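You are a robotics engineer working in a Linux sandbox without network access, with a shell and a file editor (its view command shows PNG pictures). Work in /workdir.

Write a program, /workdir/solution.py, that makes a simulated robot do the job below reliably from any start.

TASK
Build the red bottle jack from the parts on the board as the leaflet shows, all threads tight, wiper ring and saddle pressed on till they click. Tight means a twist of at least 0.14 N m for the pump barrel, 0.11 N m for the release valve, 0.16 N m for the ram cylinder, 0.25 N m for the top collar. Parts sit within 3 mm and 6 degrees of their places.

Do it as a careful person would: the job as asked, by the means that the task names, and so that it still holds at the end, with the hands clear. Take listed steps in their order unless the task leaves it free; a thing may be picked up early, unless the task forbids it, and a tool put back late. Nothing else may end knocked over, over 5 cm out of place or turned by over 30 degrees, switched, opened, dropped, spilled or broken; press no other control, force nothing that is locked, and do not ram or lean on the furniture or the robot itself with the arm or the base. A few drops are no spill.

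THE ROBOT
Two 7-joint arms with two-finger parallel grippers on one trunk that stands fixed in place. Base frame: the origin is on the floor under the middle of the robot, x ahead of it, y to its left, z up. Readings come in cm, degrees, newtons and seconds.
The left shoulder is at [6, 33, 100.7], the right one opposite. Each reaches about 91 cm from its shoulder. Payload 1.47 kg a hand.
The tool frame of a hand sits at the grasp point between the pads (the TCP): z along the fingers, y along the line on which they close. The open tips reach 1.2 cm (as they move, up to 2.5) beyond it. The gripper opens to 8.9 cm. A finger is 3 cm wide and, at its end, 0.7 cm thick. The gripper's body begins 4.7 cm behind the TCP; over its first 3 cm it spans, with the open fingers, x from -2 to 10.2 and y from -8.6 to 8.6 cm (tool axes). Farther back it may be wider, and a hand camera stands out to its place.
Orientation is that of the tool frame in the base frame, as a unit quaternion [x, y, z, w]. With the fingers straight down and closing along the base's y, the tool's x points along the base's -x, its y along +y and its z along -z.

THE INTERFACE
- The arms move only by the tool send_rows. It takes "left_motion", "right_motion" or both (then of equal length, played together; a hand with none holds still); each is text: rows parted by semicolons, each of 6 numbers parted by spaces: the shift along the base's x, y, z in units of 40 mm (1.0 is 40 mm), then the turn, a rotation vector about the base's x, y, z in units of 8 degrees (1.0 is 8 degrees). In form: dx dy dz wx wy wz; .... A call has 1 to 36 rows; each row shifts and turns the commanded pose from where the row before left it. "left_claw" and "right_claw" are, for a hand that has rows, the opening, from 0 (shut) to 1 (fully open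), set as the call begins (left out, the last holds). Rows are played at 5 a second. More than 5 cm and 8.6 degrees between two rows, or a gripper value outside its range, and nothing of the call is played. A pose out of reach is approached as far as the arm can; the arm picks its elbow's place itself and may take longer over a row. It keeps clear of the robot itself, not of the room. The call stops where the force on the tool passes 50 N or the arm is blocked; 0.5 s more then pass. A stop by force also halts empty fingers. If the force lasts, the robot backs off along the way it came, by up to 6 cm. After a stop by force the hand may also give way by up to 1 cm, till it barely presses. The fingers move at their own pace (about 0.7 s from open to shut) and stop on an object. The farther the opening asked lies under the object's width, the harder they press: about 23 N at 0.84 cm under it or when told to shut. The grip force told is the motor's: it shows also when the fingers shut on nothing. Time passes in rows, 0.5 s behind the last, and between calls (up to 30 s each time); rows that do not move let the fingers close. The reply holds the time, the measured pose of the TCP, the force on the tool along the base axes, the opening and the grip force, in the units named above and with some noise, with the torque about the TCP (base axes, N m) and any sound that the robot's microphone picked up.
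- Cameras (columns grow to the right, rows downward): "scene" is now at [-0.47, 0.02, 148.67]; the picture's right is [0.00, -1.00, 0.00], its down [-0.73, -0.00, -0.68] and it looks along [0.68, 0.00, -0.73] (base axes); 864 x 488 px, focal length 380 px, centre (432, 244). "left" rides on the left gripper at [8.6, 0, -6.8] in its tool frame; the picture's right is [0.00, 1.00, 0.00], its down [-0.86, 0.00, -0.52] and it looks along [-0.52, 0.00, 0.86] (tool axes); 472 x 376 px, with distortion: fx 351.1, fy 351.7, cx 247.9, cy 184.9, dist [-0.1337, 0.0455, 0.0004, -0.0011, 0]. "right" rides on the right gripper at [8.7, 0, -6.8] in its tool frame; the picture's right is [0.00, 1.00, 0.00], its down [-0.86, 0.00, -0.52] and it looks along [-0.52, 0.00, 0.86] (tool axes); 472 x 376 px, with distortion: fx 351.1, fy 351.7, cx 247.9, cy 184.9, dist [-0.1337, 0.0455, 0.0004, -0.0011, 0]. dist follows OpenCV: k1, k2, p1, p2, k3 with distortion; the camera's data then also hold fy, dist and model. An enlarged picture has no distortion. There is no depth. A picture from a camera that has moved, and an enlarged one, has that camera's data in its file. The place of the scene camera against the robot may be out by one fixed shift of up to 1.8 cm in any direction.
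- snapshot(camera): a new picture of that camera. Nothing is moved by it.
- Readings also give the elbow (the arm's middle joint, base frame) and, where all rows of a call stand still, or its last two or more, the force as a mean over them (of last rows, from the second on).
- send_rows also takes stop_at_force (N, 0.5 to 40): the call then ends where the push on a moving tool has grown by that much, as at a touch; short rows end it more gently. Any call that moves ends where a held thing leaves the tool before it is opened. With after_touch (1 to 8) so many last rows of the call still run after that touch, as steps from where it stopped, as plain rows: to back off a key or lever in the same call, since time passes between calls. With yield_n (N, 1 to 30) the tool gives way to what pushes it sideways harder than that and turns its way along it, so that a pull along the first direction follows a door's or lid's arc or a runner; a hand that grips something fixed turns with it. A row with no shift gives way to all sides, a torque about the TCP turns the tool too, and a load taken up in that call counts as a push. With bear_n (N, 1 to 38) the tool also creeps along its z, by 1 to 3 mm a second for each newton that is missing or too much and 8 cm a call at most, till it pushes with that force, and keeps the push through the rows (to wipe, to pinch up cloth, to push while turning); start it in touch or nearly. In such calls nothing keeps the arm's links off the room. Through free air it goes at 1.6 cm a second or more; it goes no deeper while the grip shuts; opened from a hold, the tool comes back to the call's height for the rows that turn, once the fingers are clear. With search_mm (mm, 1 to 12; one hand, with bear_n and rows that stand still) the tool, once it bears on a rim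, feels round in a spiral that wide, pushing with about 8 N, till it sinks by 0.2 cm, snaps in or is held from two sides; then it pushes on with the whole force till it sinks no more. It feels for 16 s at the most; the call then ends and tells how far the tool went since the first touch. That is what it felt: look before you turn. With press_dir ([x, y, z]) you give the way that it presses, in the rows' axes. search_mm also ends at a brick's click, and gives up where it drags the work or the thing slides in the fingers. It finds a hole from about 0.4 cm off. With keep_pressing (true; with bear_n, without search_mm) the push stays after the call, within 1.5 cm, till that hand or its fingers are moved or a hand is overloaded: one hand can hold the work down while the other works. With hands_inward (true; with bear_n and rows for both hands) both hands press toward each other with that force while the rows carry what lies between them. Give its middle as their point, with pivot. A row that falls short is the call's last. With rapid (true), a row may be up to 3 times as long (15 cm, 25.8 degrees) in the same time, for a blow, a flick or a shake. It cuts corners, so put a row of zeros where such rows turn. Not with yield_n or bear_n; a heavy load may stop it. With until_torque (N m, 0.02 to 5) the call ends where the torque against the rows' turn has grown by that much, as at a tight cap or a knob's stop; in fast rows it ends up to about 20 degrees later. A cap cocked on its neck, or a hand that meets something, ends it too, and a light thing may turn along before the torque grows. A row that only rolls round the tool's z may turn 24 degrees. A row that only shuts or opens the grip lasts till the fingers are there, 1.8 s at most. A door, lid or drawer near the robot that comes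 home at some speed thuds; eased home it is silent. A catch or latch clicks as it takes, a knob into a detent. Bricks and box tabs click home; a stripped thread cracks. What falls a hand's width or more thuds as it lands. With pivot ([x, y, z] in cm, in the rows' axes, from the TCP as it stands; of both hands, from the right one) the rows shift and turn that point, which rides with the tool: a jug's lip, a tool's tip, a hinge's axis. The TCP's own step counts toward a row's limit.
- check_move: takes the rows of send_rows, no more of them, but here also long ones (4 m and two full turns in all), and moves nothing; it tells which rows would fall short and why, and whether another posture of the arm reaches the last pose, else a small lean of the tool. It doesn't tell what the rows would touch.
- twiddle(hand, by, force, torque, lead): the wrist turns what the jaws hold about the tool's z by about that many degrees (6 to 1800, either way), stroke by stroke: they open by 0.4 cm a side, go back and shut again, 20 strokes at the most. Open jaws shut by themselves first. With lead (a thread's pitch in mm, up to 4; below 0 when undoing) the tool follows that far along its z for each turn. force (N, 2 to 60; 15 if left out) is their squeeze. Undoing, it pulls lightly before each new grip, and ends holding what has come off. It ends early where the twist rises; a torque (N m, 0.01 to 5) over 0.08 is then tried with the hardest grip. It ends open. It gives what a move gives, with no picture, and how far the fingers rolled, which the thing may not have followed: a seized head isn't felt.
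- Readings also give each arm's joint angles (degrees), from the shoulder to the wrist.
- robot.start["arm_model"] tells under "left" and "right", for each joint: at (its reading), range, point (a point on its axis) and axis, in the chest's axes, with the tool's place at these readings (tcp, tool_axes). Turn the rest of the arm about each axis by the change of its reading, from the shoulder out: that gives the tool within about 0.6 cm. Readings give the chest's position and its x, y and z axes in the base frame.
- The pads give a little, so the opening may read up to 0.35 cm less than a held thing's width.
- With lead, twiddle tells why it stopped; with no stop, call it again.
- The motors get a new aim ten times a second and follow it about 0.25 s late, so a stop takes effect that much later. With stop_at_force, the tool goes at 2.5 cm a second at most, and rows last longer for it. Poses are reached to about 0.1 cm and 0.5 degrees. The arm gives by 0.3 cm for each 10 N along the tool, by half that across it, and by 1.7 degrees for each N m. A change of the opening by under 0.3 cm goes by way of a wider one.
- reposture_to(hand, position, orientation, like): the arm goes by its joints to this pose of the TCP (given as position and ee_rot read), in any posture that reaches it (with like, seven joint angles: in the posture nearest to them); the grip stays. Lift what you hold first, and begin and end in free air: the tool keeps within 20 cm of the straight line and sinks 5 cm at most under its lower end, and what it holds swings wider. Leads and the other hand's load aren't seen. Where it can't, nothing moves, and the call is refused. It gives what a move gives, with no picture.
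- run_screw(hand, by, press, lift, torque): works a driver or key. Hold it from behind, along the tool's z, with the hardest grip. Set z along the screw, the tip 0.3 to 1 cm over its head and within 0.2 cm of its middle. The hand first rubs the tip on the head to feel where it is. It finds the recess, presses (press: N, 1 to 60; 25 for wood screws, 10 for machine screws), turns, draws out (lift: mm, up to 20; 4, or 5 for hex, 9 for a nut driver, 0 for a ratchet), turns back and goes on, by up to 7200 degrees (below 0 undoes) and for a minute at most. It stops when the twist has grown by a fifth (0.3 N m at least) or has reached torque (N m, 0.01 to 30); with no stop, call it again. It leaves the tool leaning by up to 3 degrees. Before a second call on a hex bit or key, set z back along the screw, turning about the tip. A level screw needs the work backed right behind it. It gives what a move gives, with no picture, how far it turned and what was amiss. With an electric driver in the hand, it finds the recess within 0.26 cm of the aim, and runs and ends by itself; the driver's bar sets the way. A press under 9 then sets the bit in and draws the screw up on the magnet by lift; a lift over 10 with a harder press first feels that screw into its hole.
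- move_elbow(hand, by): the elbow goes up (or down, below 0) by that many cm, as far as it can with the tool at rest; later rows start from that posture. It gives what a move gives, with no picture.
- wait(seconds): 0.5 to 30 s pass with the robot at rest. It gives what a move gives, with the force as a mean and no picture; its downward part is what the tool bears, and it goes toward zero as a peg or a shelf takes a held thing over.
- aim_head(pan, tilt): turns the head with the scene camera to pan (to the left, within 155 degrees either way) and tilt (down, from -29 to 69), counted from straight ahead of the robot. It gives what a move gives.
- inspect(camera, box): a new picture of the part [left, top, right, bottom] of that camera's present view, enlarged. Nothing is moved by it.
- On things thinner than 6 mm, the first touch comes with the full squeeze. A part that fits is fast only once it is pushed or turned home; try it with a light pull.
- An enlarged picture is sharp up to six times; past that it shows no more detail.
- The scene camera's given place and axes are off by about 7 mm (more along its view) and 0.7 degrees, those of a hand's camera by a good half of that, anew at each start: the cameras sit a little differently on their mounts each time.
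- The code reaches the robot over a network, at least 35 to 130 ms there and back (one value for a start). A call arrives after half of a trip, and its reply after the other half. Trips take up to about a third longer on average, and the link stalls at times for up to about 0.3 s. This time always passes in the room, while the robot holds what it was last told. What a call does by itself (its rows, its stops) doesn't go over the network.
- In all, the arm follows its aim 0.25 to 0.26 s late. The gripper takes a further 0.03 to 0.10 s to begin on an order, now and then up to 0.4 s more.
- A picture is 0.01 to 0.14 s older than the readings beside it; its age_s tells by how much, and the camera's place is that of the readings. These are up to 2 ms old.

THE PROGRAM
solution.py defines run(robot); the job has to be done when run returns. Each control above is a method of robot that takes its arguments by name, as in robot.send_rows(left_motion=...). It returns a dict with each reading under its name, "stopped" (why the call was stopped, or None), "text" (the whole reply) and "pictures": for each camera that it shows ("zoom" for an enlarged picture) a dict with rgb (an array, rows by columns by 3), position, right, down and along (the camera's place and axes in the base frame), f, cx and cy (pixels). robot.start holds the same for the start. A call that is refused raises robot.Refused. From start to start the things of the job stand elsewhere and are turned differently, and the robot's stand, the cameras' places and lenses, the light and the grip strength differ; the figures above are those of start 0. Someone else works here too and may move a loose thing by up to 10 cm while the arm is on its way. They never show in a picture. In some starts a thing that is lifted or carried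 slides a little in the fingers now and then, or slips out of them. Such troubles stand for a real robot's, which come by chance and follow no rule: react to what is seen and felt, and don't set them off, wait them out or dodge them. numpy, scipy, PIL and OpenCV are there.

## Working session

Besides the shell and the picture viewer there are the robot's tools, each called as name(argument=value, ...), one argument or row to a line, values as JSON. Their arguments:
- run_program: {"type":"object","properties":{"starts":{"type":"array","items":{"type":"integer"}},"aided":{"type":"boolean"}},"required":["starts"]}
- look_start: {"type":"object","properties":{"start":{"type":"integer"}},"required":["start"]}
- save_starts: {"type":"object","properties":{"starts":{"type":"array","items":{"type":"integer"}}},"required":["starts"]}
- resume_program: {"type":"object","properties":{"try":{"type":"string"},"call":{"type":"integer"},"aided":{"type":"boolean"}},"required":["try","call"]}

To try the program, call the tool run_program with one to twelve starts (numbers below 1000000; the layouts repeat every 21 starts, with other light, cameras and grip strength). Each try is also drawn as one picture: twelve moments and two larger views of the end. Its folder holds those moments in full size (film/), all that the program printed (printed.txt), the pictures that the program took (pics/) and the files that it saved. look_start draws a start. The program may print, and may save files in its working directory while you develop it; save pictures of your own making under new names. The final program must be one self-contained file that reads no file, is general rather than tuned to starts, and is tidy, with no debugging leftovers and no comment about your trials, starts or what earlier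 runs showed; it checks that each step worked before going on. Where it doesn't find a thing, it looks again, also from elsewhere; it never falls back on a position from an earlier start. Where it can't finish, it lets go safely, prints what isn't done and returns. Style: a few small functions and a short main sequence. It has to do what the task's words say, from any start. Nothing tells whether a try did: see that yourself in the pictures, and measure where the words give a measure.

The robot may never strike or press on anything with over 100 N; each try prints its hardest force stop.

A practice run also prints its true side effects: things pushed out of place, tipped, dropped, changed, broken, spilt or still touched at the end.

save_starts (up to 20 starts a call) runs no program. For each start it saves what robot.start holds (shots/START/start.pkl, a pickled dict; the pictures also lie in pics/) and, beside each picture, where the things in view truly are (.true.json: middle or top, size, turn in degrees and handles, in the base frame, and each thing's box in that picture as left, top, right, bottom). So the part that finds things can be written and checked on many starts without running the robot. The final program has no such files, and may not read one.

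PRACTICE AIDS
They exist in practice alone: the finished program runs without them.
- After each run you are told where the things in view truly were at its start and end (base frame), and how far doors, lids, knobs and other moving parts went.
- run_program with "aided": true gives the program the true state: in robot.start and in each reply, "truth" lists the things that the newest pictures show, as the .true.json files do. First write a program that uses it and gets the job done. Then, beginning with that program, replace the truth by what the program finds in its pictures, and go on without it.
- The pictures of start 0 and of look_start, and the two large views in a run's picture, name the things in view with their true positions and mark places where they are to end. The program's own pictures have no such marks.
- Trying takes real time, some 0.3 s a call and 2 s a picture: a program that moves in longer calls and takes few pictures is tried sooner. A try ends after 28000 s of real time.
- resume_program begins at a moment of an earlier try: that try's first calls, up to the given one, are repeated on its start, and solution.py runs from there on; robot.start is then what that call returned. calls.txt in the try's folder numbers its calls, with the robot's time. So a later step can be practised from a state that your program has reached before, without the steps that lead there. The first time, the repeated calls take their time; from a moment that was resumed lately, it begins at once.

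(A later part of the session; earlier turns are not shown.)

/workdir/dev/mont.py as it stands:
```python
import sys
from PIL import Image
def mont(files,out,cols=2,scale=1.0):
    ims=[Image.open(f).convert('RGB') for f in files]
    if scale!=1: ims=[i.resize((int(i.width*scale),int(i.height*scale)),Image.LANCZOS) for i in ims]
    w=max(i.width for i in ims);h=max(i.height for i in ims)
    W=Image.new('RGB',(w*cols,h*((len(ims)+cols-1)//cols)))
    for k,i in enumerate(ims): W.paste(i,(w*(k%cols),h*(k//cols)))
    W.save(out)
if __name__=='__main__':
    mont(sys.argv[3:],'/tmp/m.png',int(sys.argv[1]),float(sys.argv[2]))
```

run_program(
  starts=[22,27,28,29,33,38,41],
  aided=true,
)

```text
start 22: the program ran to its end; ended at 405 s after 304 calls; force stops 0; side effects: none; picture: runs/021_start22/film.png
truly, at the start (base frame, cm): check valve middle [47.2, 12.8, 86.9], turned -2.0 degrees; pump plunger middle [63.0, -26.9, 90.1], turned 7.0 degrees; tank seal middle [54.0, 19.5, 88.9], turned -90.0 degrees; oil tank middle [61.6, 24.0, 92.2], turned 165.0 degrees; ram middle [63.0, -13.8, 94.5], turned -90.0 degrees; pump barrel middle [62.4, -31.6, 88.3], turned 41.0 degrees; release valve middle [53.5, 11.2, 89.4], turned -90.0 degrees; ram cylinder middle [76.2, 26.0, 91.6], turned 39.0 degrees; top collar middle [71.5, -11.8, 87.2], turned 5.0 degrees; wiper ring middle [52.7, 3.5, 89.0], turned -90.0 degrees; saddle middle [46.5, -9.4, 87.1], turned -145.0 degrees; vice jaw middle [45.8, -43.5, 93.0], slid to 0.0 (shut 0.0, open 8.0); vice screw bar middle [38.3, -43.5, 90.6], turned to 0.0 degrees (shut 0.0, open 200.0); jack board middle [58.5, -1.0, 87.7], turned -90.0 degrees; jack base middle [62.0, -1.0, 89.1], turned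 -90.0 degrees
truly, at the end (base frame, cm): check valve middle [61.9, -4.2, 90.3], turned -37.0 degrees; pump plunger middle [63.0, -26.9, 90.1], turned 7.0 degrees; tank seal middle [54.0, 19.5, 88.9], turned -90.0 degrees; oil tank middle [61.6, 24.0, 92.2], turned 165.0 degrees; ram middle [63.0, -13.8, 94.5], turned -90.0 degrees; pump barrel middle [62.4, -31.6, 88.3], turned 41.0 degrees; release valve middle [53.5, 11.2, 89.4], turned -90.0 degrees; ram cylinder middle [76.2, 26.0, 91.6], turned 39.0 degrees; top collar middle [71.5, -11.8, 87.2], turned 5.0 degrees; wiper ring middle [52.7, 3.5, 89.0], turned -90.0 degrees; saddle middle [46.5, -9.4, 87.1], turned -145.0 degrees; vice jaw middle [45.8, -43.5, 93.0], slid to 0.0 (shut 0.0, open 8.0); vice screw bar middle [38.3, -43.5, 90.6], turned to 0.0 degrees (shut 0.0, open 200.0); jack leaflet middle [60.0, 53.2, 99.3], turned -89.0 degrees
truly, parts that move: vice jaw slides from 0 (shut) to 80 (open) mm: 0 at the start, 0 to 0 on the way, 0 at the end; vice screw bar turns from 0 (shut) to 200 (open) degrees: 0 at the start, 0 to 0 on the way, 0 at the end; rag drawer slides from 0 (shut) to 320 (open) mm: 0 at the start, 0 to 0 on the way, 0 at the end; tool drawer slides from 0 (shut) to 320 (open) mm: 0 at the start, 0 to 0 on the way, 0 at the end
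Trying again, as chaos.
The check valve slipped out of the fingers.
Stopped, as there is no room to take the check valve and fit it. Not fitted: check valve, pump barrel, pump plunger, release valve, ram cylinder, tank seal, oil tank, ram, top collar, wiper ring, saddle

start 27: the program ran to its end; ended at 1841 s after 1351 calls; force stops 0; side effects: none; picture: runs/021_start27/film.png
truly, at the start (base frame, cm): check valve middle [58.3, -1.2, 88.3], turned 93.0 degrees; pump plunger middle [51.3, -14.9, 88.7], turned 5.0 degrees; tank seal middle [59.0, 19.5, 88.9], turned -90.0 degrees; oil tank middle [69.5, 21.8, 92.2], turned -166.0 degrees; ram middle [68.0, -13.8, 94.5], turned -90.0 degrees; pump barrel middle [51.9, -31.6, 88.3], turned -167.0 degrees; release valve middle [58.5, 11.2, 89.4], turned -90.0 degrees; ram cylinder middle [63.0, 26.4, 93.0], turned -10.0 degrees; top collar middle [70.7, -29.8, 88.4], turned 52.0 degrees; wiper ring middle [57.7, 3.5, 89.0], turned -90.0 degrees; saddle middle [54.6, 10.7, 88.5], turned -40.0 degrees; jack leaflet middle [64.1, 55.4, 99.3], turned -91.0 degrees; vice screw bar middle [43.3, -43.5, 90.6], turned to 0.0 degrees (shut 0.0, open 200.0); vice jaw middle [50.7, -43.5, 93.0], slid to 0.0 (shut 0.0, open 8.0); stone cover middle [57.5, 91.7, 97.5], turned to 0.0 degrees (shut 0.0, open 85.0); tool rest middle [48.0, 96.1, 96.6], slid to 0.0 (shut 0.0, open 1.6)
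truly, at the end (base frame, cm): check valve middle [66.9, -6.2, 89.1], turned 158.0 degrees; pump plunger middle [66.9, -6.2, 93.9], turned -75.0 degrees; tank seal middle [67.0, -1.0, 89.7], turned 138.0 degrees; oil tank middle [67.0, -1.0, 94.8], turned 88.0 degrees; ram middle [67.0, -1.0, 96.5], turned -52.0 degrees; pump barrel middle [66.9, -6.2, 92.5], turned -93.0 degrees; release valve middle [67.1, 4.2, 90.3], turned 82.0 degrees; ram cylinder middle [67.0, -1.0, 95.0], turned -104.0 degrees; top collar middle [67.0, -1.0, 100.8], turned 125.0 degrees; wiper ring middle [67.0, -1.0, 102.6], turned -30.0 degrees; saddle middle [67.0, -1.0, 103.6], turned 65.0 degrees; vice jaw middle [50.7, -43.5, 93.0], slid to 0.0 (shut 0.0, open 8.0); vice screw bar middle [43.3, -43.5, 90.6], turned to 0.0 degrees (shut 0.0, open 200.0); jack leaflet middle [64.1, 55.4, 99.3], turned -91.0 degrees
truly, parts that move: vice screw bar turns from 0 (shut) to 200 (open) degrees: 0 at the start, 0 to 0 on the way, 0 at the end; vice jaw slides from 0 (shut) to 80 (open) mm: 0 at the start, 0 to 0 on the way, 0 at the end; stone cover turns from 0 (shut) to 85 (open) degrees: 0 at the start, 0 to 0 on the way, 0 at the end; tool rest slides from 0 (shut) to 16 (open) mm: 0 at the start, 0 to 0 on the way, 0 at the end; rag drawer slides from 0 (shut) to 320 (open) mm: 0 at the start, 0 to 0 on the way, 0 at the end; tool drawer slides from 0 (shut) to 320 (open) mm: 0 at the start, 0 to 0 on the way, 0 at the end
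The check valve is fitted.
Trying again, as chaos.
The pump barrel slipped out of the fingers.
The pump barrel is fitted.
The pump plunger is fitted.
The release valve is fitted.
The ram cylinder is fitted.
Trying again, as chaos.
The tank seal slipped out of the fingers.
The tank seal is fitted.
The oil tank is fitted.
The ram is fitted.
Trying again, as chaos.
The top collar slipped out of the fingers.
The top collar is fitted.
The wiper ring is fitted.
The saddle is fitted.

start 28: the program ran to its end; ended at 1830 s after 1220 calls; force stops 0; side effects: none; picture: runs/021_start28/film.png
truly, at the start (base frame, cm): check valve middle [69.8, -16.8, 86.9], turned -143.0 degrees; pump plunger middle [71.2, -10.3, 86.7], turned 109.0 degrees; tank seal middle [54.0, 29.5, 88.9], turned -90.0 degrees; oil tank middle [62.4, 35.5, 92.2], turned -178.0 degrees; ram middle [63.0, -3.8, 94.5], turned -90.0 degrees; pump barrel middle [47.1, -11.5, 88.3], turned -171.0 degrees; release valve middle [53.5, 21.2, 89.4], turned -90.0 degrees; ram cylinder middle [72.5, 27.9, 91.6], turned 38.0 degrees; top collar middle [57.3, -21.9, 87.2], turned -69.0 degrees; wiper ring middle [52.7, 13.5, 89.0], turned -90.0 degrees; saddle middle [64.9, -21.2, 87.1], turned 165.0 degrees; vice jaw middle [45.8, -33.5, 93.0], slid to 0.0 (shut 0.0, open 8.0); vice screw bar middle [38.3, -33.5, 90.6], turned to 0.0 degrees (shut 0.0, open 200.0); jack board middle [58.5, 9.0, 87.7], turned -90.0 degrees; jack base middle [62.0, 9.0, 89.1], turned -90.0 degrees
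truly, at the end (base frame, cm): pump plunger middle [61.9, 3.7, 93.9], turned 110.0 degrees; tank seal middle [62.1, 8.9, 89.7], turned 70.0 degrees; oil tank middle [62.1, 8.9, 94.8], turned -9.0 degrees; ram middle [62.0, 8.9, 96.5], turned -77.0 degrees; pump barrel middle [62.0, 3.7, 92.5], turned 165.0 degrees; release valve middle [62.1, 14.1, 90.3], turned -96.0 degrees; top collar middle [62.0, 8.9, 100.8], turned 43.0 degrees; wiper ring middle [62.0, 8.9, 102.6], turned -114.0 degrees; saddle middle [62.0, 8.9, 103.6], turned -68.0 degrees; vice jaw middle [45.8, -33.5, 93.0], slid to 0.0 (shut 0.0, open 8.0); vice screw bar middle [38.3, -33.5, 90.6], turned to 0.0 degrees (shut 0.0, open 200.0); jack leaflet middle [60.5, 66.3, 99.3], turned -90.0 degrees
truly, parts that move: vice jaw slides from 0 (shut) to 80 (open) mm: 0 at the start, 0 to 0 on the way, 0 at the end; vice screw bar turns from 0 (shut) to 200 (open) degrees: 0 at the start, 0 to 0 on the way, 0 at the end; rag drawer slides from 0 (shut) to 320 (open) mm: 0 at the start, 0 to 0 on the way, 0 at the end; tool drawer slides from 0 (shut) to 320 (open) mm: 0 at the start, 0 to 0 on the way, 0 at the end
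The check valve is fitted.
The pump barrel is fitted.
The pump plunger is fitted.
Trying again, as chaos.
The release valve slipped out of the fingers.
The release valve is fitted.
The ram cylinder is fitted.
The tank seal is fitted.
Trying again, as chaos.
The oil tank slipped out of the fingers.
The oil tank is fitted.
The ram is fitted.
The top collar is fitted.
Trying again, as chaos.
The wiper ring slipped out of the fingers.
The wiper ring is fitted.
Looking for the saddle.
The saddle is fitted.

start 29: the program ran to its end; ended at 2038 s after 1463 calls; force stops 0; side effects: none; picture: runs/021_start29/film.png
truly, at the start (base frame, cm): check valve middle [56.9, -25.7, 88.3], turned 25.0 degrees; pump plunger middle [57.5, -17.1, 90.1], turned 96.0 degrees; tank seal middle [54.0, 14.5, 88.9], turned -90.0 degrees; oil tank middle [61.3, 12.1, 92.2], turned 12.0 degrees; ram middle [63.0, -18.8, 94.5], turned -90.0 degrees; pump barrel middle [58.7, -38.1, 87.1], turned -177.0 degrees; release valve middle [53.5, 6.2, 89.4], turned -90.0 degrees; ram cylinder middle [70.7, 17.0, 91.6], turned 149.0 degrees; top collar middle [67.3, -28.6, 88.6], turned -14.0 degrees; wiper ring middle [52.7, -1.5, 89.0], turned -90.0 degrees; saddle middle [70.9, -10.7, 87.1], turned -92.0 degrees; jack board middle [58.5, -6.0, 87.7], turned -90.0 degrees; vice jaw middle [45.7, -48.5, 93.0], slid to 0.0 (shut 0.0, open 8.0); vice screw bar middle [38.3, -48.5, 90.6], turned to 0.0 degrees (shut 0.0, open 200.0); jack base middle [62.0, -6.0, 89.1], turned -90.0 degrees
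truly, at the end (base frame, cm): pump plunger middle [62.0, -11.2, 93.9], turned 22.0 degrees; tank seal middle [62.0, -6.0, 89.7], turned -143.0 degrees; oil tank middle [62.1, -5.9, 94.8], turned 8.0 degrees; ram middle [62.4, -13.6, 94.5], turned -91.0 degrees; pump barrel middle [62.0, -11.2, 92.5], turned -56.0 degrees; release valve middle [62.1, -0.8, 90.3], turned -89.0 degrees; ram cylinder middle [62.0, -6.0, 95.0], turned -178.0 degrees; top collar middle [67.3, -28.6, 88.6], turned -14.0 degrees; wiper ring middle [52.7, -1.5, 89.0], turned -90.0 degrees; saddle middle [70.9, -10.7, 87.1], turned -92.0 degrees; vice jaw middle [45.7, -48.5, 93.0], slid to 0.0 (shut 0.0, open 8.0); vice screw bar middle [38.3, -48.5, 90.6], turned to 0.0 degrees (shut 0.0, open 200.0); jack leaflet middle [58.8, 46.2, 99.3], turned -87.0 degrees
truly, parts that move: vice jaw slides from 0 (shut) to 80 (open) mm: 0 at the start, 0 to 0 on the way, 0 at the end; vice screw bar turns from 0 (shut) to 200 (open) degrees: 0 at the start, 0 to 0 on the way, 0 at the end; rag drawer slides from 0 (shut) to 320 (open) mm: 0 at the start, 0 to 0 on the way, 0 at the end; tool drawer slides from 0 (shut) to 320 (open) mm: 0 at the start, 0 to 0 on the way, 0 at the end
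The check valve is fitted.
The pump barrel is fitted.
Trying again, as chaos.
The pump plunger slipped out of the fingers.
The pump plunger is fitted.
The release valve is fitted.
The ram cylinder is fitted.
The tank seal is fitted.
The oil tank is fitted.
Trying again, as chaos.
The ram slipped out of the fingers.
Looking for the ram.
Looking for the ram.
Looking for the ram.
Stopped, as the ram is nowhere to be seen. Not fitted: ram, top collar, wiper ring, saddle

start 33: the program ran to its end; ended at 1085 s after 601 calls; force stops 0; side effects: none; picture: runs/021_start33/film.png
truly, at the start (base frame, cm): check valve middle [57.2, 4.2, 88.3], turned 27.0 degrees; pump plunger middle [53.5, -26.7, 86.8], turned 169.0 degrees; tank seal middle [59.0, 24.5, 88.9], turned -90.0 degrees; oil tank middle [70.8, 25.6, 92.2], turned -109.0 degrees; ram middle [68.0, -8.8, 94.5], turned -90.0 degrees; pump barrel middle [66.4, -28.5, 87.1], turned 176.0 degrees; release valve middle [58.5, 16.2, 89.4], turned -90.0 degrees; ram cylinder middle [62.7, 31.0, 93.0], turned 38.0 degrees; top collar middle [63.9, -16.5, 88.6], turned -173.0 degrees; wiper ring middle [57.7, 8.5, 89.0], turned -90.0 degrees; saddle middle [75.7, -15.2, 87.1], turned 88.0 degrees; jack leaflet middle [63.5, 57.9, 99.3], turned -86.0 degrees; vice screw bar middle [43.3, -38.5, 90.6], turned to 0.0 degrees (shut 0.0, open 200.0); vice jaw middle [50.7, -38.5, 93.0], slid to 0.0 (shut 0.0, open 8.0)
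truly, at the end (base frame, cm): check valve middle [67.0, -1.2, 89.1], turned 143.0 degrees; pump plunger middle [53.5, -26.7, 86.7], turned 169.0 degrees; tank seal middle [59.0, 24.5, 88.9], turned -90.0 degrees; oil tank middle [70.8, 25.6, 92.2], turned -109.0 degrees; ram middle [65.1, 24.0, 94.5], turned -128.0 degrees; pump barrel middle [61.9, 0.8, 89.5], turned -94.0 degrees; release valve middle [58.5, 16.2, 89.4], turned -90.0 degrees; ram cylinder middle [62.7, 31.0, 93.0], turned 38.0 degrees; top collar middle [63.9, -16.5, 88.6], turned -173.0 degrees; wiper ring middle [57.7, 8.5, 89.0], turned -90.0 degrees; saddle middle [75.7, -15.2, 87.1], turned 88.0 degrees; vice jaw middle [50.7, -38.5, 93.0], slid to 0.0 (shut 0.0, open 8.0); vice screw bar middle [43.3, -38.5, 90.6], turned to 0.0 degrees (shut 0.0, open 200.0); jack leaflet middle [63.5, 57.9, 99.3], turned -86.0 degrees
truly, parts that move: vice screw bar turns from 0 (shut) to 200 (open) degrees: 0 at the start, 0 to 0 on the way, 0 at the end; vice jaw slides from 0 (shut) to 80 (open) mm: 0 at the start, 0 to 0 on the way, 0 at the end; rag drawer slides from 0 (shut) to 320 (open) mm: 0 at the start, 0 to 0 on the way, 0 at the end; tool drawer slides from 0 (shut) to 320 (open) mm: 0 at the start, 0 to 0 on the way, 0 at the end
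The check valve is fitted.
Trying again, as the fingers did not close on the pump barrel.
Trying again, as the fingers did not close on the pump barrel.
Trying again, as the fingers did not close on the pump barrel.
Trying again, as the fingers did not close on the pump barrel.
Trying again, as the fingers did not close on the pump barrel.
Trying again, as the fingers did not close on the pump barrel.
Trying again, as the fingers did not close on the pump barrel.
Trying again, as the fingers did not close on the pump barrel.
Trying again, as the fingers did not close on the pump barrel.
Trying again, as the fingers did not close on the pump barrel.
Trying again, as the fingers did not close on the pump barrel.
Trying again, as the fingers did not close on the pump barrel.
Trying again, as the fingers did not close on the pump barrel.
Trying again, as the fingers did not close on the pump barrel.
Trying again, as the fingers did not close on the pump barrel.
Stopped, as the pump barrel could not be fitted. Not fitted: pump barrel, pump plunger, release valve, ram cylinder, tank seal, oil tank, ram, top collar, wiper ring, saddle

start 38: the program ran to its end; ended at 2982 s after 2094 calls; force stops 0; side effects: none; picture: runs/021_start38/film.png
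truly, at the start (base frame, cm): check valve middle [70.7, -27.9, 86.9], turned -151.0 degrees; pump plunger middle [67.4, -10.4, 90.1], turned -132.0 degrees; tank seal middle [54.0, 19.5, 88.9], turned -90.0 degrees; oil tank middle [73.8, 18.1, 88.7], turned 69.0 degrees; ram middle [63.0, -13.8, 94.5], turned -90.0 degrees; pump barrel middle [47.2, -27.2, 88.3], turned 106.0 degrees; release valve middle [53.5, 11.2, 89.4], turned -90.0 degrees; ram cylinder middle [54.0, 26.2, 93.0], turned -109.0 degrees; top collar middle [61.9, -30.4, 88.2], turned 148.0 degrees; wiper ring middle [52.7, 3.5, 89.0], turned -90.0 degrees; saddle middle [50.2, -2.9, 88.5], turned 86.0 degrees; jack board middle [58.5, -1.0, 87.7], turned -90.0 degrees; jack base middle [62.0, -1.0, 89.1], turned -90.0 degrees; vice jaw middle [45.7, -43.5, 93.0], slid to 0.0 (shut 0.0, open 8.0); vice screw bar middle [38.3, -43.5, 90.6], turned to 0.0 degrees (shut 0.0, open 200.0)
truly, at the end (base frame, cm): pump plunger middle [62.0, -6.3, 93.9], turned 77.0 degrees; tank seal middle [62.0, -1.0, 89.7], turned 128.0 degrees; oil tank middle [62.0, -1.1, 94.8], turned 32.0 degrees; ram middle [62.1, -1.0, 96.5], turned -71.0 degrees; pump barrel middle [62.0, -6.3, 92.5], turned -55.0 degrees; release valve middle [62.1, 4.1, 90.3], turned 91.0 degrees; top collar middle [62.1, -1.1, 100.8], turned 129.0 degrees; wiper ring middle [62.1, -1.1, 102.5], turned -4.0 degrees; vice jaw middle [45.7, -43.5, 93.0], slid to 0.0 (shut 0.0, open 8.0); vice screw bar middle [38.3, -43.5, 90.6], turned to 0.0 degrees (shut 0.0, open 200.0); jack leaflet middle [58.0, 56.3, 99.3], turned -91.0 degrees
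truly, parts that move: vice jaw slides from 0 (shut) to 80 (open) mm: 0 at the start, 0 to 0 on the way, 0 at the end; vice screw bar turns from 0 (shut) to 200 (open) degrees: 0 at the start, 0 to 0 on the way, 0 at the end; rag drawer slides from 0 (shut) to 320 (open) mm: 0 at the start, 0 to 0 on the way, 0 at the end; tool drawer slides from 0 (shut) to 320 (open) mm: 0 at the start, 0 to 0 on the way, 0 at the end
The check valve is fitted.
The pump barrel is fitted.
The pump plunger is fitted.
The release valve is fitted.
Trying again, as the left arm did not get there (stopped in row 1 (left hand): the held thing left the tool; the commanded pose is now the measured one).
The ram cylinder slipped out of the fingers.
The ram cylinder is fitted.
Trying again, as chaos.
The tank seal slipped out of the fingers.
The tank seal is fitted.
The oil tank is fitted.
Trying again, as chaos.
The ram slipped out of the fingers.
The ram is fitted.
Looking for the top collar.
The top collar is fitted.
Trying again, as the right arm did not get there (stopped in row 10 (right hand): the held thing left the tool; the commanded pose is now the measured one).
The wiper ring slipped out of the fingers.
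Looking for the wiper ring.
The wiper ring is fitted.
Trying again, as the saddle is no longer where it was.
Looking for the saddle.
Trying again, as chaos.
The saddle slipped out of the fingers.
Looking for the saddle.
Stopped, as there is no room to take the saddle and fit it. Not fitted: saddle

start 41: the program ran to its end; ended at 2239 s after 1591 calls; force stops 0; side effects: none; picture: runs/021_start41/film.png
truly, at the start (base frame, cm): check valve middle [65.1, -17.8, 88.3], turned -171.0 degrees; pump plunger middle [51.2, -12.1, 88.7], turned 145.0 degrees; tank seal middle [59.0, 29.5, 88.9], turned -90.0 degrees; oil tank middle [72.2, 27.9, 92.2], turned -67.0 degrees; ram middle [68.0, -3.8, 94.5], turned -90.0 degrees; pump barrel middle [54.3, -0.6, 89.7], turned -25.0 degrees; release valve middle [58.5, 21.2, 89.4], turned -90.0 degrees; ram cylinder middle [72.2, 19.2, 93.0], turned -112.0 degrees; top collar middle [70.8, -10.4, 88.6], turned 85.0 degrees; wiper ring middle [57.7, 13.5, 89.0], turned -90.0 degrees; saddle middle [51.9, 28.7, 87.1], turned 131.0 degrees; vice screw bar middle [43.3, -33.5, 90.6], turned to 0.0 degrees (shut 0.0, open 200.0); vice jaw middle [50.8, -33.5, 93.0], slid to 0.0 (shut 0.0, open 8.0); jack board middle [63.5, 9.0, 87.7], turned -90.0 degrees
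truly, at the end (base frame, cm): pump plunger middle [66.9, 3.9, 93.9], turned 30.0 degrees; tank seal middle [67.0, 9.0, 89.7], turned 84.0 degrees; oil tank middle [67.0, 9.1, 94.8], turned -40.0 degrees; ram middle [67.0, 9.0, 96.5], turned -112.0 degrees; pump barrel middle [66.9, 3.8, 92.5], turned 107.0 degrees; release valve middle [67.1, 14.2, 90.3], turned -88.0 degrees; ram cylinder middle [67.0, 9.0, 95.0], turned -59.0 degrees; top collar middle [67.0, 9.0, 100.8], turned 116.0 degrees; wiper ring middle [67.0, 9.0, 102.6], turned 52.0 degrees; saddle middle [67.0, 9.0, 103.6], turned 64.0 degrees; vice jaw middle [50.8, -33.5, 93.0], slid to 0.0 (shut 0.0, open 8.0); vice screw bar middle [43.3, -33.5, 90.6], turned to 0.0 degrees (shut 0.0, open 200.0); jack leaflet middle [62.1, 61.3, 99.3], turned -89.0 degrees
truly, parts that move: vice screw bar turns from 0 (shut) to 200 (open) degrees: 0 at the start, 0 to 0 on the way, 0 at the end; vice jaw slides from 0 (shut) to 80 (open) mm: 0 at the start, 0 to 0 on the way, 0 at the end; rag drawer slides from 0 (shut) to 320 (open) mm: 0 at the start, 0 to 0 on the way, 0 at the end; tool drawer slides from 0 (shut) to 320 (open) mm: 0 at the start, 0 to 0 on the way, 0 at the end
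The check valve is fitted.
Trying again, as chaos.
The pump barrel slipped out of the fingers.
The pump barrel is fitted.
Trying again, as chaos.
The pump plunger slipped out of the fingers.
Looking for the pump plunger.
The pump plunger is fitted.
Trying again, as chaos.
The release valve slipped out of the fingers.
The release valve is fitted.
The ram cylinder is fitted.
The tank seal is fitted.
Trying again, as chaos.
The oil tank slipped out of the fingers.
Looking for the oil tank.
The oil tank is fitted.
The ram is fitted.
The top collar is fitted.
The wiper ring is fitted.
The saddle is fitted.
```

```bash
cd /workdir/runs; grep -h CHAOS 021_*/trace.txt | cut -c13-70 | tr '\n' ';'; echo; echo 22; tail -7 021_start22/trace.txt | cut -c1-140; echo 29; grep -A14 "CHAOS drop ram" 021_start29/trace.txt | cut -c1-140; echo 33; grep -A34 "STATE 1" 021_start33/trace.txt | cut -c1-140; echo 38; tail -9 021_start38/trace.txt | cut -c1-140
```

```text
check valve [-14.92 12.08 3.34];pump barrel [-15.25 -30.45 7.66];tank seal [-8.48 18.73 11.2 ];top collar [ 2.55 -29.81 9.73];release valve [-8.57 12.22 6.17];oil tank [ 0.4 26.41 17.3 ];wiper ring [-9.22 4.56 12.25];pump plunger [ -4.22 -10.8 13.6 ];ram [ 0.56 -7.79 15.33];tank seal [-7.73 19.06 17.32];ram [ 0.97 -12.82 11.61];saddle [-6.62 1.67 20.35];pump barrel [-12.64 -9.61 7.29];pump plunger [ -7.94 -13.16 8.33];release valve [-8.63 12.28 4.08];oil tank [-0.08 12.23 12.26];
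22
 entered True [ 0.06 -5.15 3.46] [-1.1 -0.3 -0.1]
 searched [-0.08 -4.84 2.44] [-0.3 0.2 -0.5] ['the right tool went since the first touch: [-0.17, 0.27, -1.02]', 'stopped in row 10 (right h
 lowered [-0.08 -4.84 2.44] [-0.3 0.2 -0.5] TRUE [-0.11 -4.79 2.48] 1 -36.0
 #22 seated slr 1.29 [-0.08 0.31 1.21] tilt 0.0 ERR [ 0.04 0. -0.06] 0
 #23 seated slrrrr 1.3 [-0.03 0.39 1.24] tilt 3.08
 #24 still slr 1.26 tilt 0.0 ERR [ 0.03 0. -0.06] 0
END 405.1 0 cpu 87s rss 444MB
29
 CHAOS drop ram [ 0.56 -7.79 15.33]
 SOUND 847 ['heard: thud']
TROUBLE chaos call 849
 #49 still slr -0.0 tilt 0.0 ERR [ 0.44 -5.3 -0.43] 16
 #50 examine slr 0.02 tilt 0.0 ERR [ 0.22 -5.39 -0.42] 16
 #51 around slrrrr 0.01 tilt 180.0
 #52 examine slr 1.19 tilt 0.0 ERR [0.02 0. 0.02] 0
 #53 examine slr 0.34 tilt 0.0 ERR [-0.48 7.97 11.21] 16
 #54 around slrrrr 0.33 tilt 0.0
 #55 examine slr 0.0 tilt 0.0 ERR [ 8.38 0.78 -1.85] 16
 #56 around slrrrr 0.08 tilt 23.98
 #57 examine slr 0.04 tilt 3.07 ERR [-0.19 2.3 1.54] 16
 #58 around slrrrr 0.44 tilt 4.9
 #59 examine slr 1.22 tilt 180.0 ERR [0.07 0.05 0.08] 0
 #60 examine slr 0.9 tilt 0.0 ERR [ 0.06 -0.01 0.1 ] 0
33
STATE 1 call 237 t 320.1 cpu 71s rss 444MB
 #19 still slr 1.0 tilt 90.0 ERR [ 0.01 -0.05 0.01] 92
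pump barrel right pitch -75.0 w 2.06 10.73 True t 320.1 call 240
 #20 take slr 0.94 [ 0.04 -0.03 0. ] tilt 90.0 ERR [-0. -0.04 0.04] 92
 shut 2.06 [-0.5 -0.4 1.6] 25.0
 #21 held slr 0.6 [0. 0. 0.] 0.0 tilt 0.5 ERR [-0.23 -0.04 0.03] 1
 entered False [ 0.04 -5.23 3.44] [ 0.4 0.1 -0.1]
 lowered [ 0.08 -5.2 3.43] [-0.9 -0.2 3.1] TRUE [ 0.31 -5.14 3.42] 1 -34.0
 stroke 45 44.64 False [ 0.12 -5.13 3.37] 2.01 [-1.5 -1.1 6.5] TRUE [ 0.31 -5.34 3.42] 2 -79.0
TROUBLE the fingers did not close on the pump barrel call 276
pump barrel left pitch -20.0 w 2.06 6.02 True t 397.2 call 283
TROUBLE the fingers did not close on the pump barrel call 293
pump barrel left pitch -30.0 w 2.06 8.71 True t 435.1 call 300
TROUBLE the fingers did not close on the pump barrel call 315
pump barrel left pitch -30.0 w 2.06 10.62 True t 478.6 call 321
TROUBLE the fingers did not close on the pump barrel call 332
pump barrel right pitch 30.0 w 2.06 11.56 True t 522.3 call 338
TROUBLE the fingers did not close on the pump barrel call 350
pump barrel left pitch 30.0 w 2.06 12.76 True t 569.2 call 359
TROUBLE the fingers did not close on the pump barrel call 370
pump barrel right pitch -10.0 w 2.06 13.42 True t 610.6 call 376
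 ROUTE 35.15 55
TROUBLE the fingers did not close on the pump barrel call 388
pump barrel left pitch -20.0 w 2.06 13.96 True t 653.7 call 395
TROUBLE the fingers did not close on the pump barrel call 405
pump barrel left pitch 30.0 w 2.06 16.62 True t 692.8 call 412
TROUBLE the fingers did not close on the pump barrel call 424
pump barrel left pitch -30.0 w 2.06 17.13 True t 736.8 call 430
TROUBLE the fingers did not close on the pump barrel call 447
pump barrel right pitch 40.0 w 2.06 19.04 True t 786.7 call 454
TROUBLE the fingers did not close on the pump barrel call 471
pump barrel left pitch -10.0 w 2.06 19.52 True t 838.3 call 480
TROUBLE the fingers did not close on the pump barrel call 489
pump barrel right pitch 10.0 w 2.06 20.31 True t 877.6 call 495
 ROUTE 32.06 49
38
 #107 still slr 0.32 tilt 59.01 ERR [ 45.18 -15.26 82.39] 90
 #108 examine slr 0.4 tilt 58.14 ERR [ 45.03 -15.44 82.6 ] 90
 #109 around slrlll 0.39 tilt 122.03 ERR [ 46.1 -15.46 83.36] 90
 #110 examine slr 0.72 tilt 180.0
 #111 around slrrrr 1.01 tilt 0.0
 #112 still slr 0.87 tilt 180.0
 #113 examine slr 0.94 tilt 170.83
 #114 around slrrrr 1.01 tilt 180.0
END 2982.1 10 cpu 234s rss 468MB
```

```bash
cd /workdir/runs; grep -h "^board [0-9]\|^calibration\|^leaflet" 021_start22/trace.txt | cut -c1-200; grep "^board [0-9]" 0*/trace.txt | cut -c1-110; cd ../dev; python mont.py 1 0.8 ../runs/021_start22/ov/023*.jpg ../runs/021_start33/ov/021*.jpg ../runs/021_start38/ov/114*.jpg ../runs/021_start29/ov/058*.jpg
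```

```text
calibration 4678 10149 0.3 [ 0.12 -0.47 -0.33 0.27 0.35 -0.03 -0.21 0.16 -1.12 -0.11 -0.02 0.15 1.17 0.54 0.71 0.36 0.77 -0.08]
board 0.45 [ 2.76 -0.65 -2.7 ] ERR [-0.01 -1.69 0.08] 21
leaflet 0.59 [-1.87 52.44]
016_start13/trace.txt:board 0.63 [ 0.32 0.01 -2.8 ] ERR [0.02 0.09 0.04] 21
016_start16/trace.txt:board 0.65 [ 2.05 -0.25 -1.9 ] ERR [-0.01 0.08 0.06] 21
016_start18/trace.txt:board 0.64 [ 0.24 2.15 -2.51] ERR [-0.01 0.01 0.05] 21
016_start2/trace.txt:board 0.64 [ 0.81 0.32 -2.28] ERR [ 0.03 -0.02 0.09] 21
016_start3/trace.txt:board 0.67 [ 0.89 0.08 -1.51] ERR [ 0.02 -0.03 0.03] 21
016_start8/trace.txt:board 0.66 [ 1.01 1.65 -1.67] ERR [-0. 0.03 0.05] 21
019_start23/trace.txt:board 0.64 [ 0.6 -0.4 -1.86] ERR [0. 0.07 0.04] 21
019_start24/trace.txt:board 0.66 [ 1.3 -0.02 -2.7 ] ERR [-0.01 0.04 0.04] 21
019_start26/trace.txt:board 0.64 [ 0.63 -0.88 -2.24] ERR [-0.01 0.05 0.09] 21
019_start34/trace.txt:board 0.66 [ 2.36 -1.05 -2.95] ERR [ 0.02 -0.02 0.02] 21
019_start37/trace.txt:board 0.66 [ 0.73 -0.05 -2.26] ERR [0.01 0.02 0.06] 21
019_start39/trace.txt:board 0.66 [ 2.1 -0.55 -1.8 ] ERR [ 0.04 -0.03 0.07] 21
020_start21/trace.txt:board 0.63 [ 1.26 -1.35 -1.88] ERR [-0.03 0.02 0.02] 21
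020_start23/trace.txt:board 0.64 [ 0.65 -0.41 -1.92] ERR [0. 0.08 0.05] 21
020_start24/trace.txt:board 0.66 [ 1.41 -0.07 -2.8 ] ERR [-0. 0.03 0.03] 21
020_start31/trace.txt:board 0.62 [ 2.66 0.61 -3.71] ERR [-0. 0.03 0.01] 21
020_start34/trace.txt:board 0.66 [ 2.35 -1.05 -2.98] ERR [ 0.01 -0.02 0.05] 21
020_start37/trace.txt:board 0.65 [ 0.73 -0.05 -2.27] ERR [0.01 0.02 0.05] 21
020_start39/trace.txt:board 0.66 [ 2.18 -0.5 -1.76] ERR [ 0.05 -0.03 0.02] 21
021_start22/trace.txt:board 0.45 [ 2.76 -0.65 -2.7 ] ERR [-0.01 -1.69 0.08] 21
021_start27/trace.txt:board 0.65 [ 1.42 0.96 -1.63] ERR [0.05 0.03 0.01] 21
021_start28/trace.txt:board 0.51 [ 0.6 0.64 -4.24] ERR [-0.04 0.1 0.07] 21
021_start29/trace.txt:board 0.64 [ 0.99 1.29 -1.05] ERR [-0.05 -0.01 0.03] 21
021_start33/trace.txt:board 0.63 [ 4.76 -0.17 -4.95] ERR [ 0.01 -0.04 0.02] 21
021_start38/trace.txt:board 0.65 [ 0.06 -0.21 -1.08] ERR [0.01 0.02 0.07] 21
021_start41/trace.txt:board 0.62 [ 7.55 1.92 -6.92] ERR [-0. -0.07 0.1 ] 21
```

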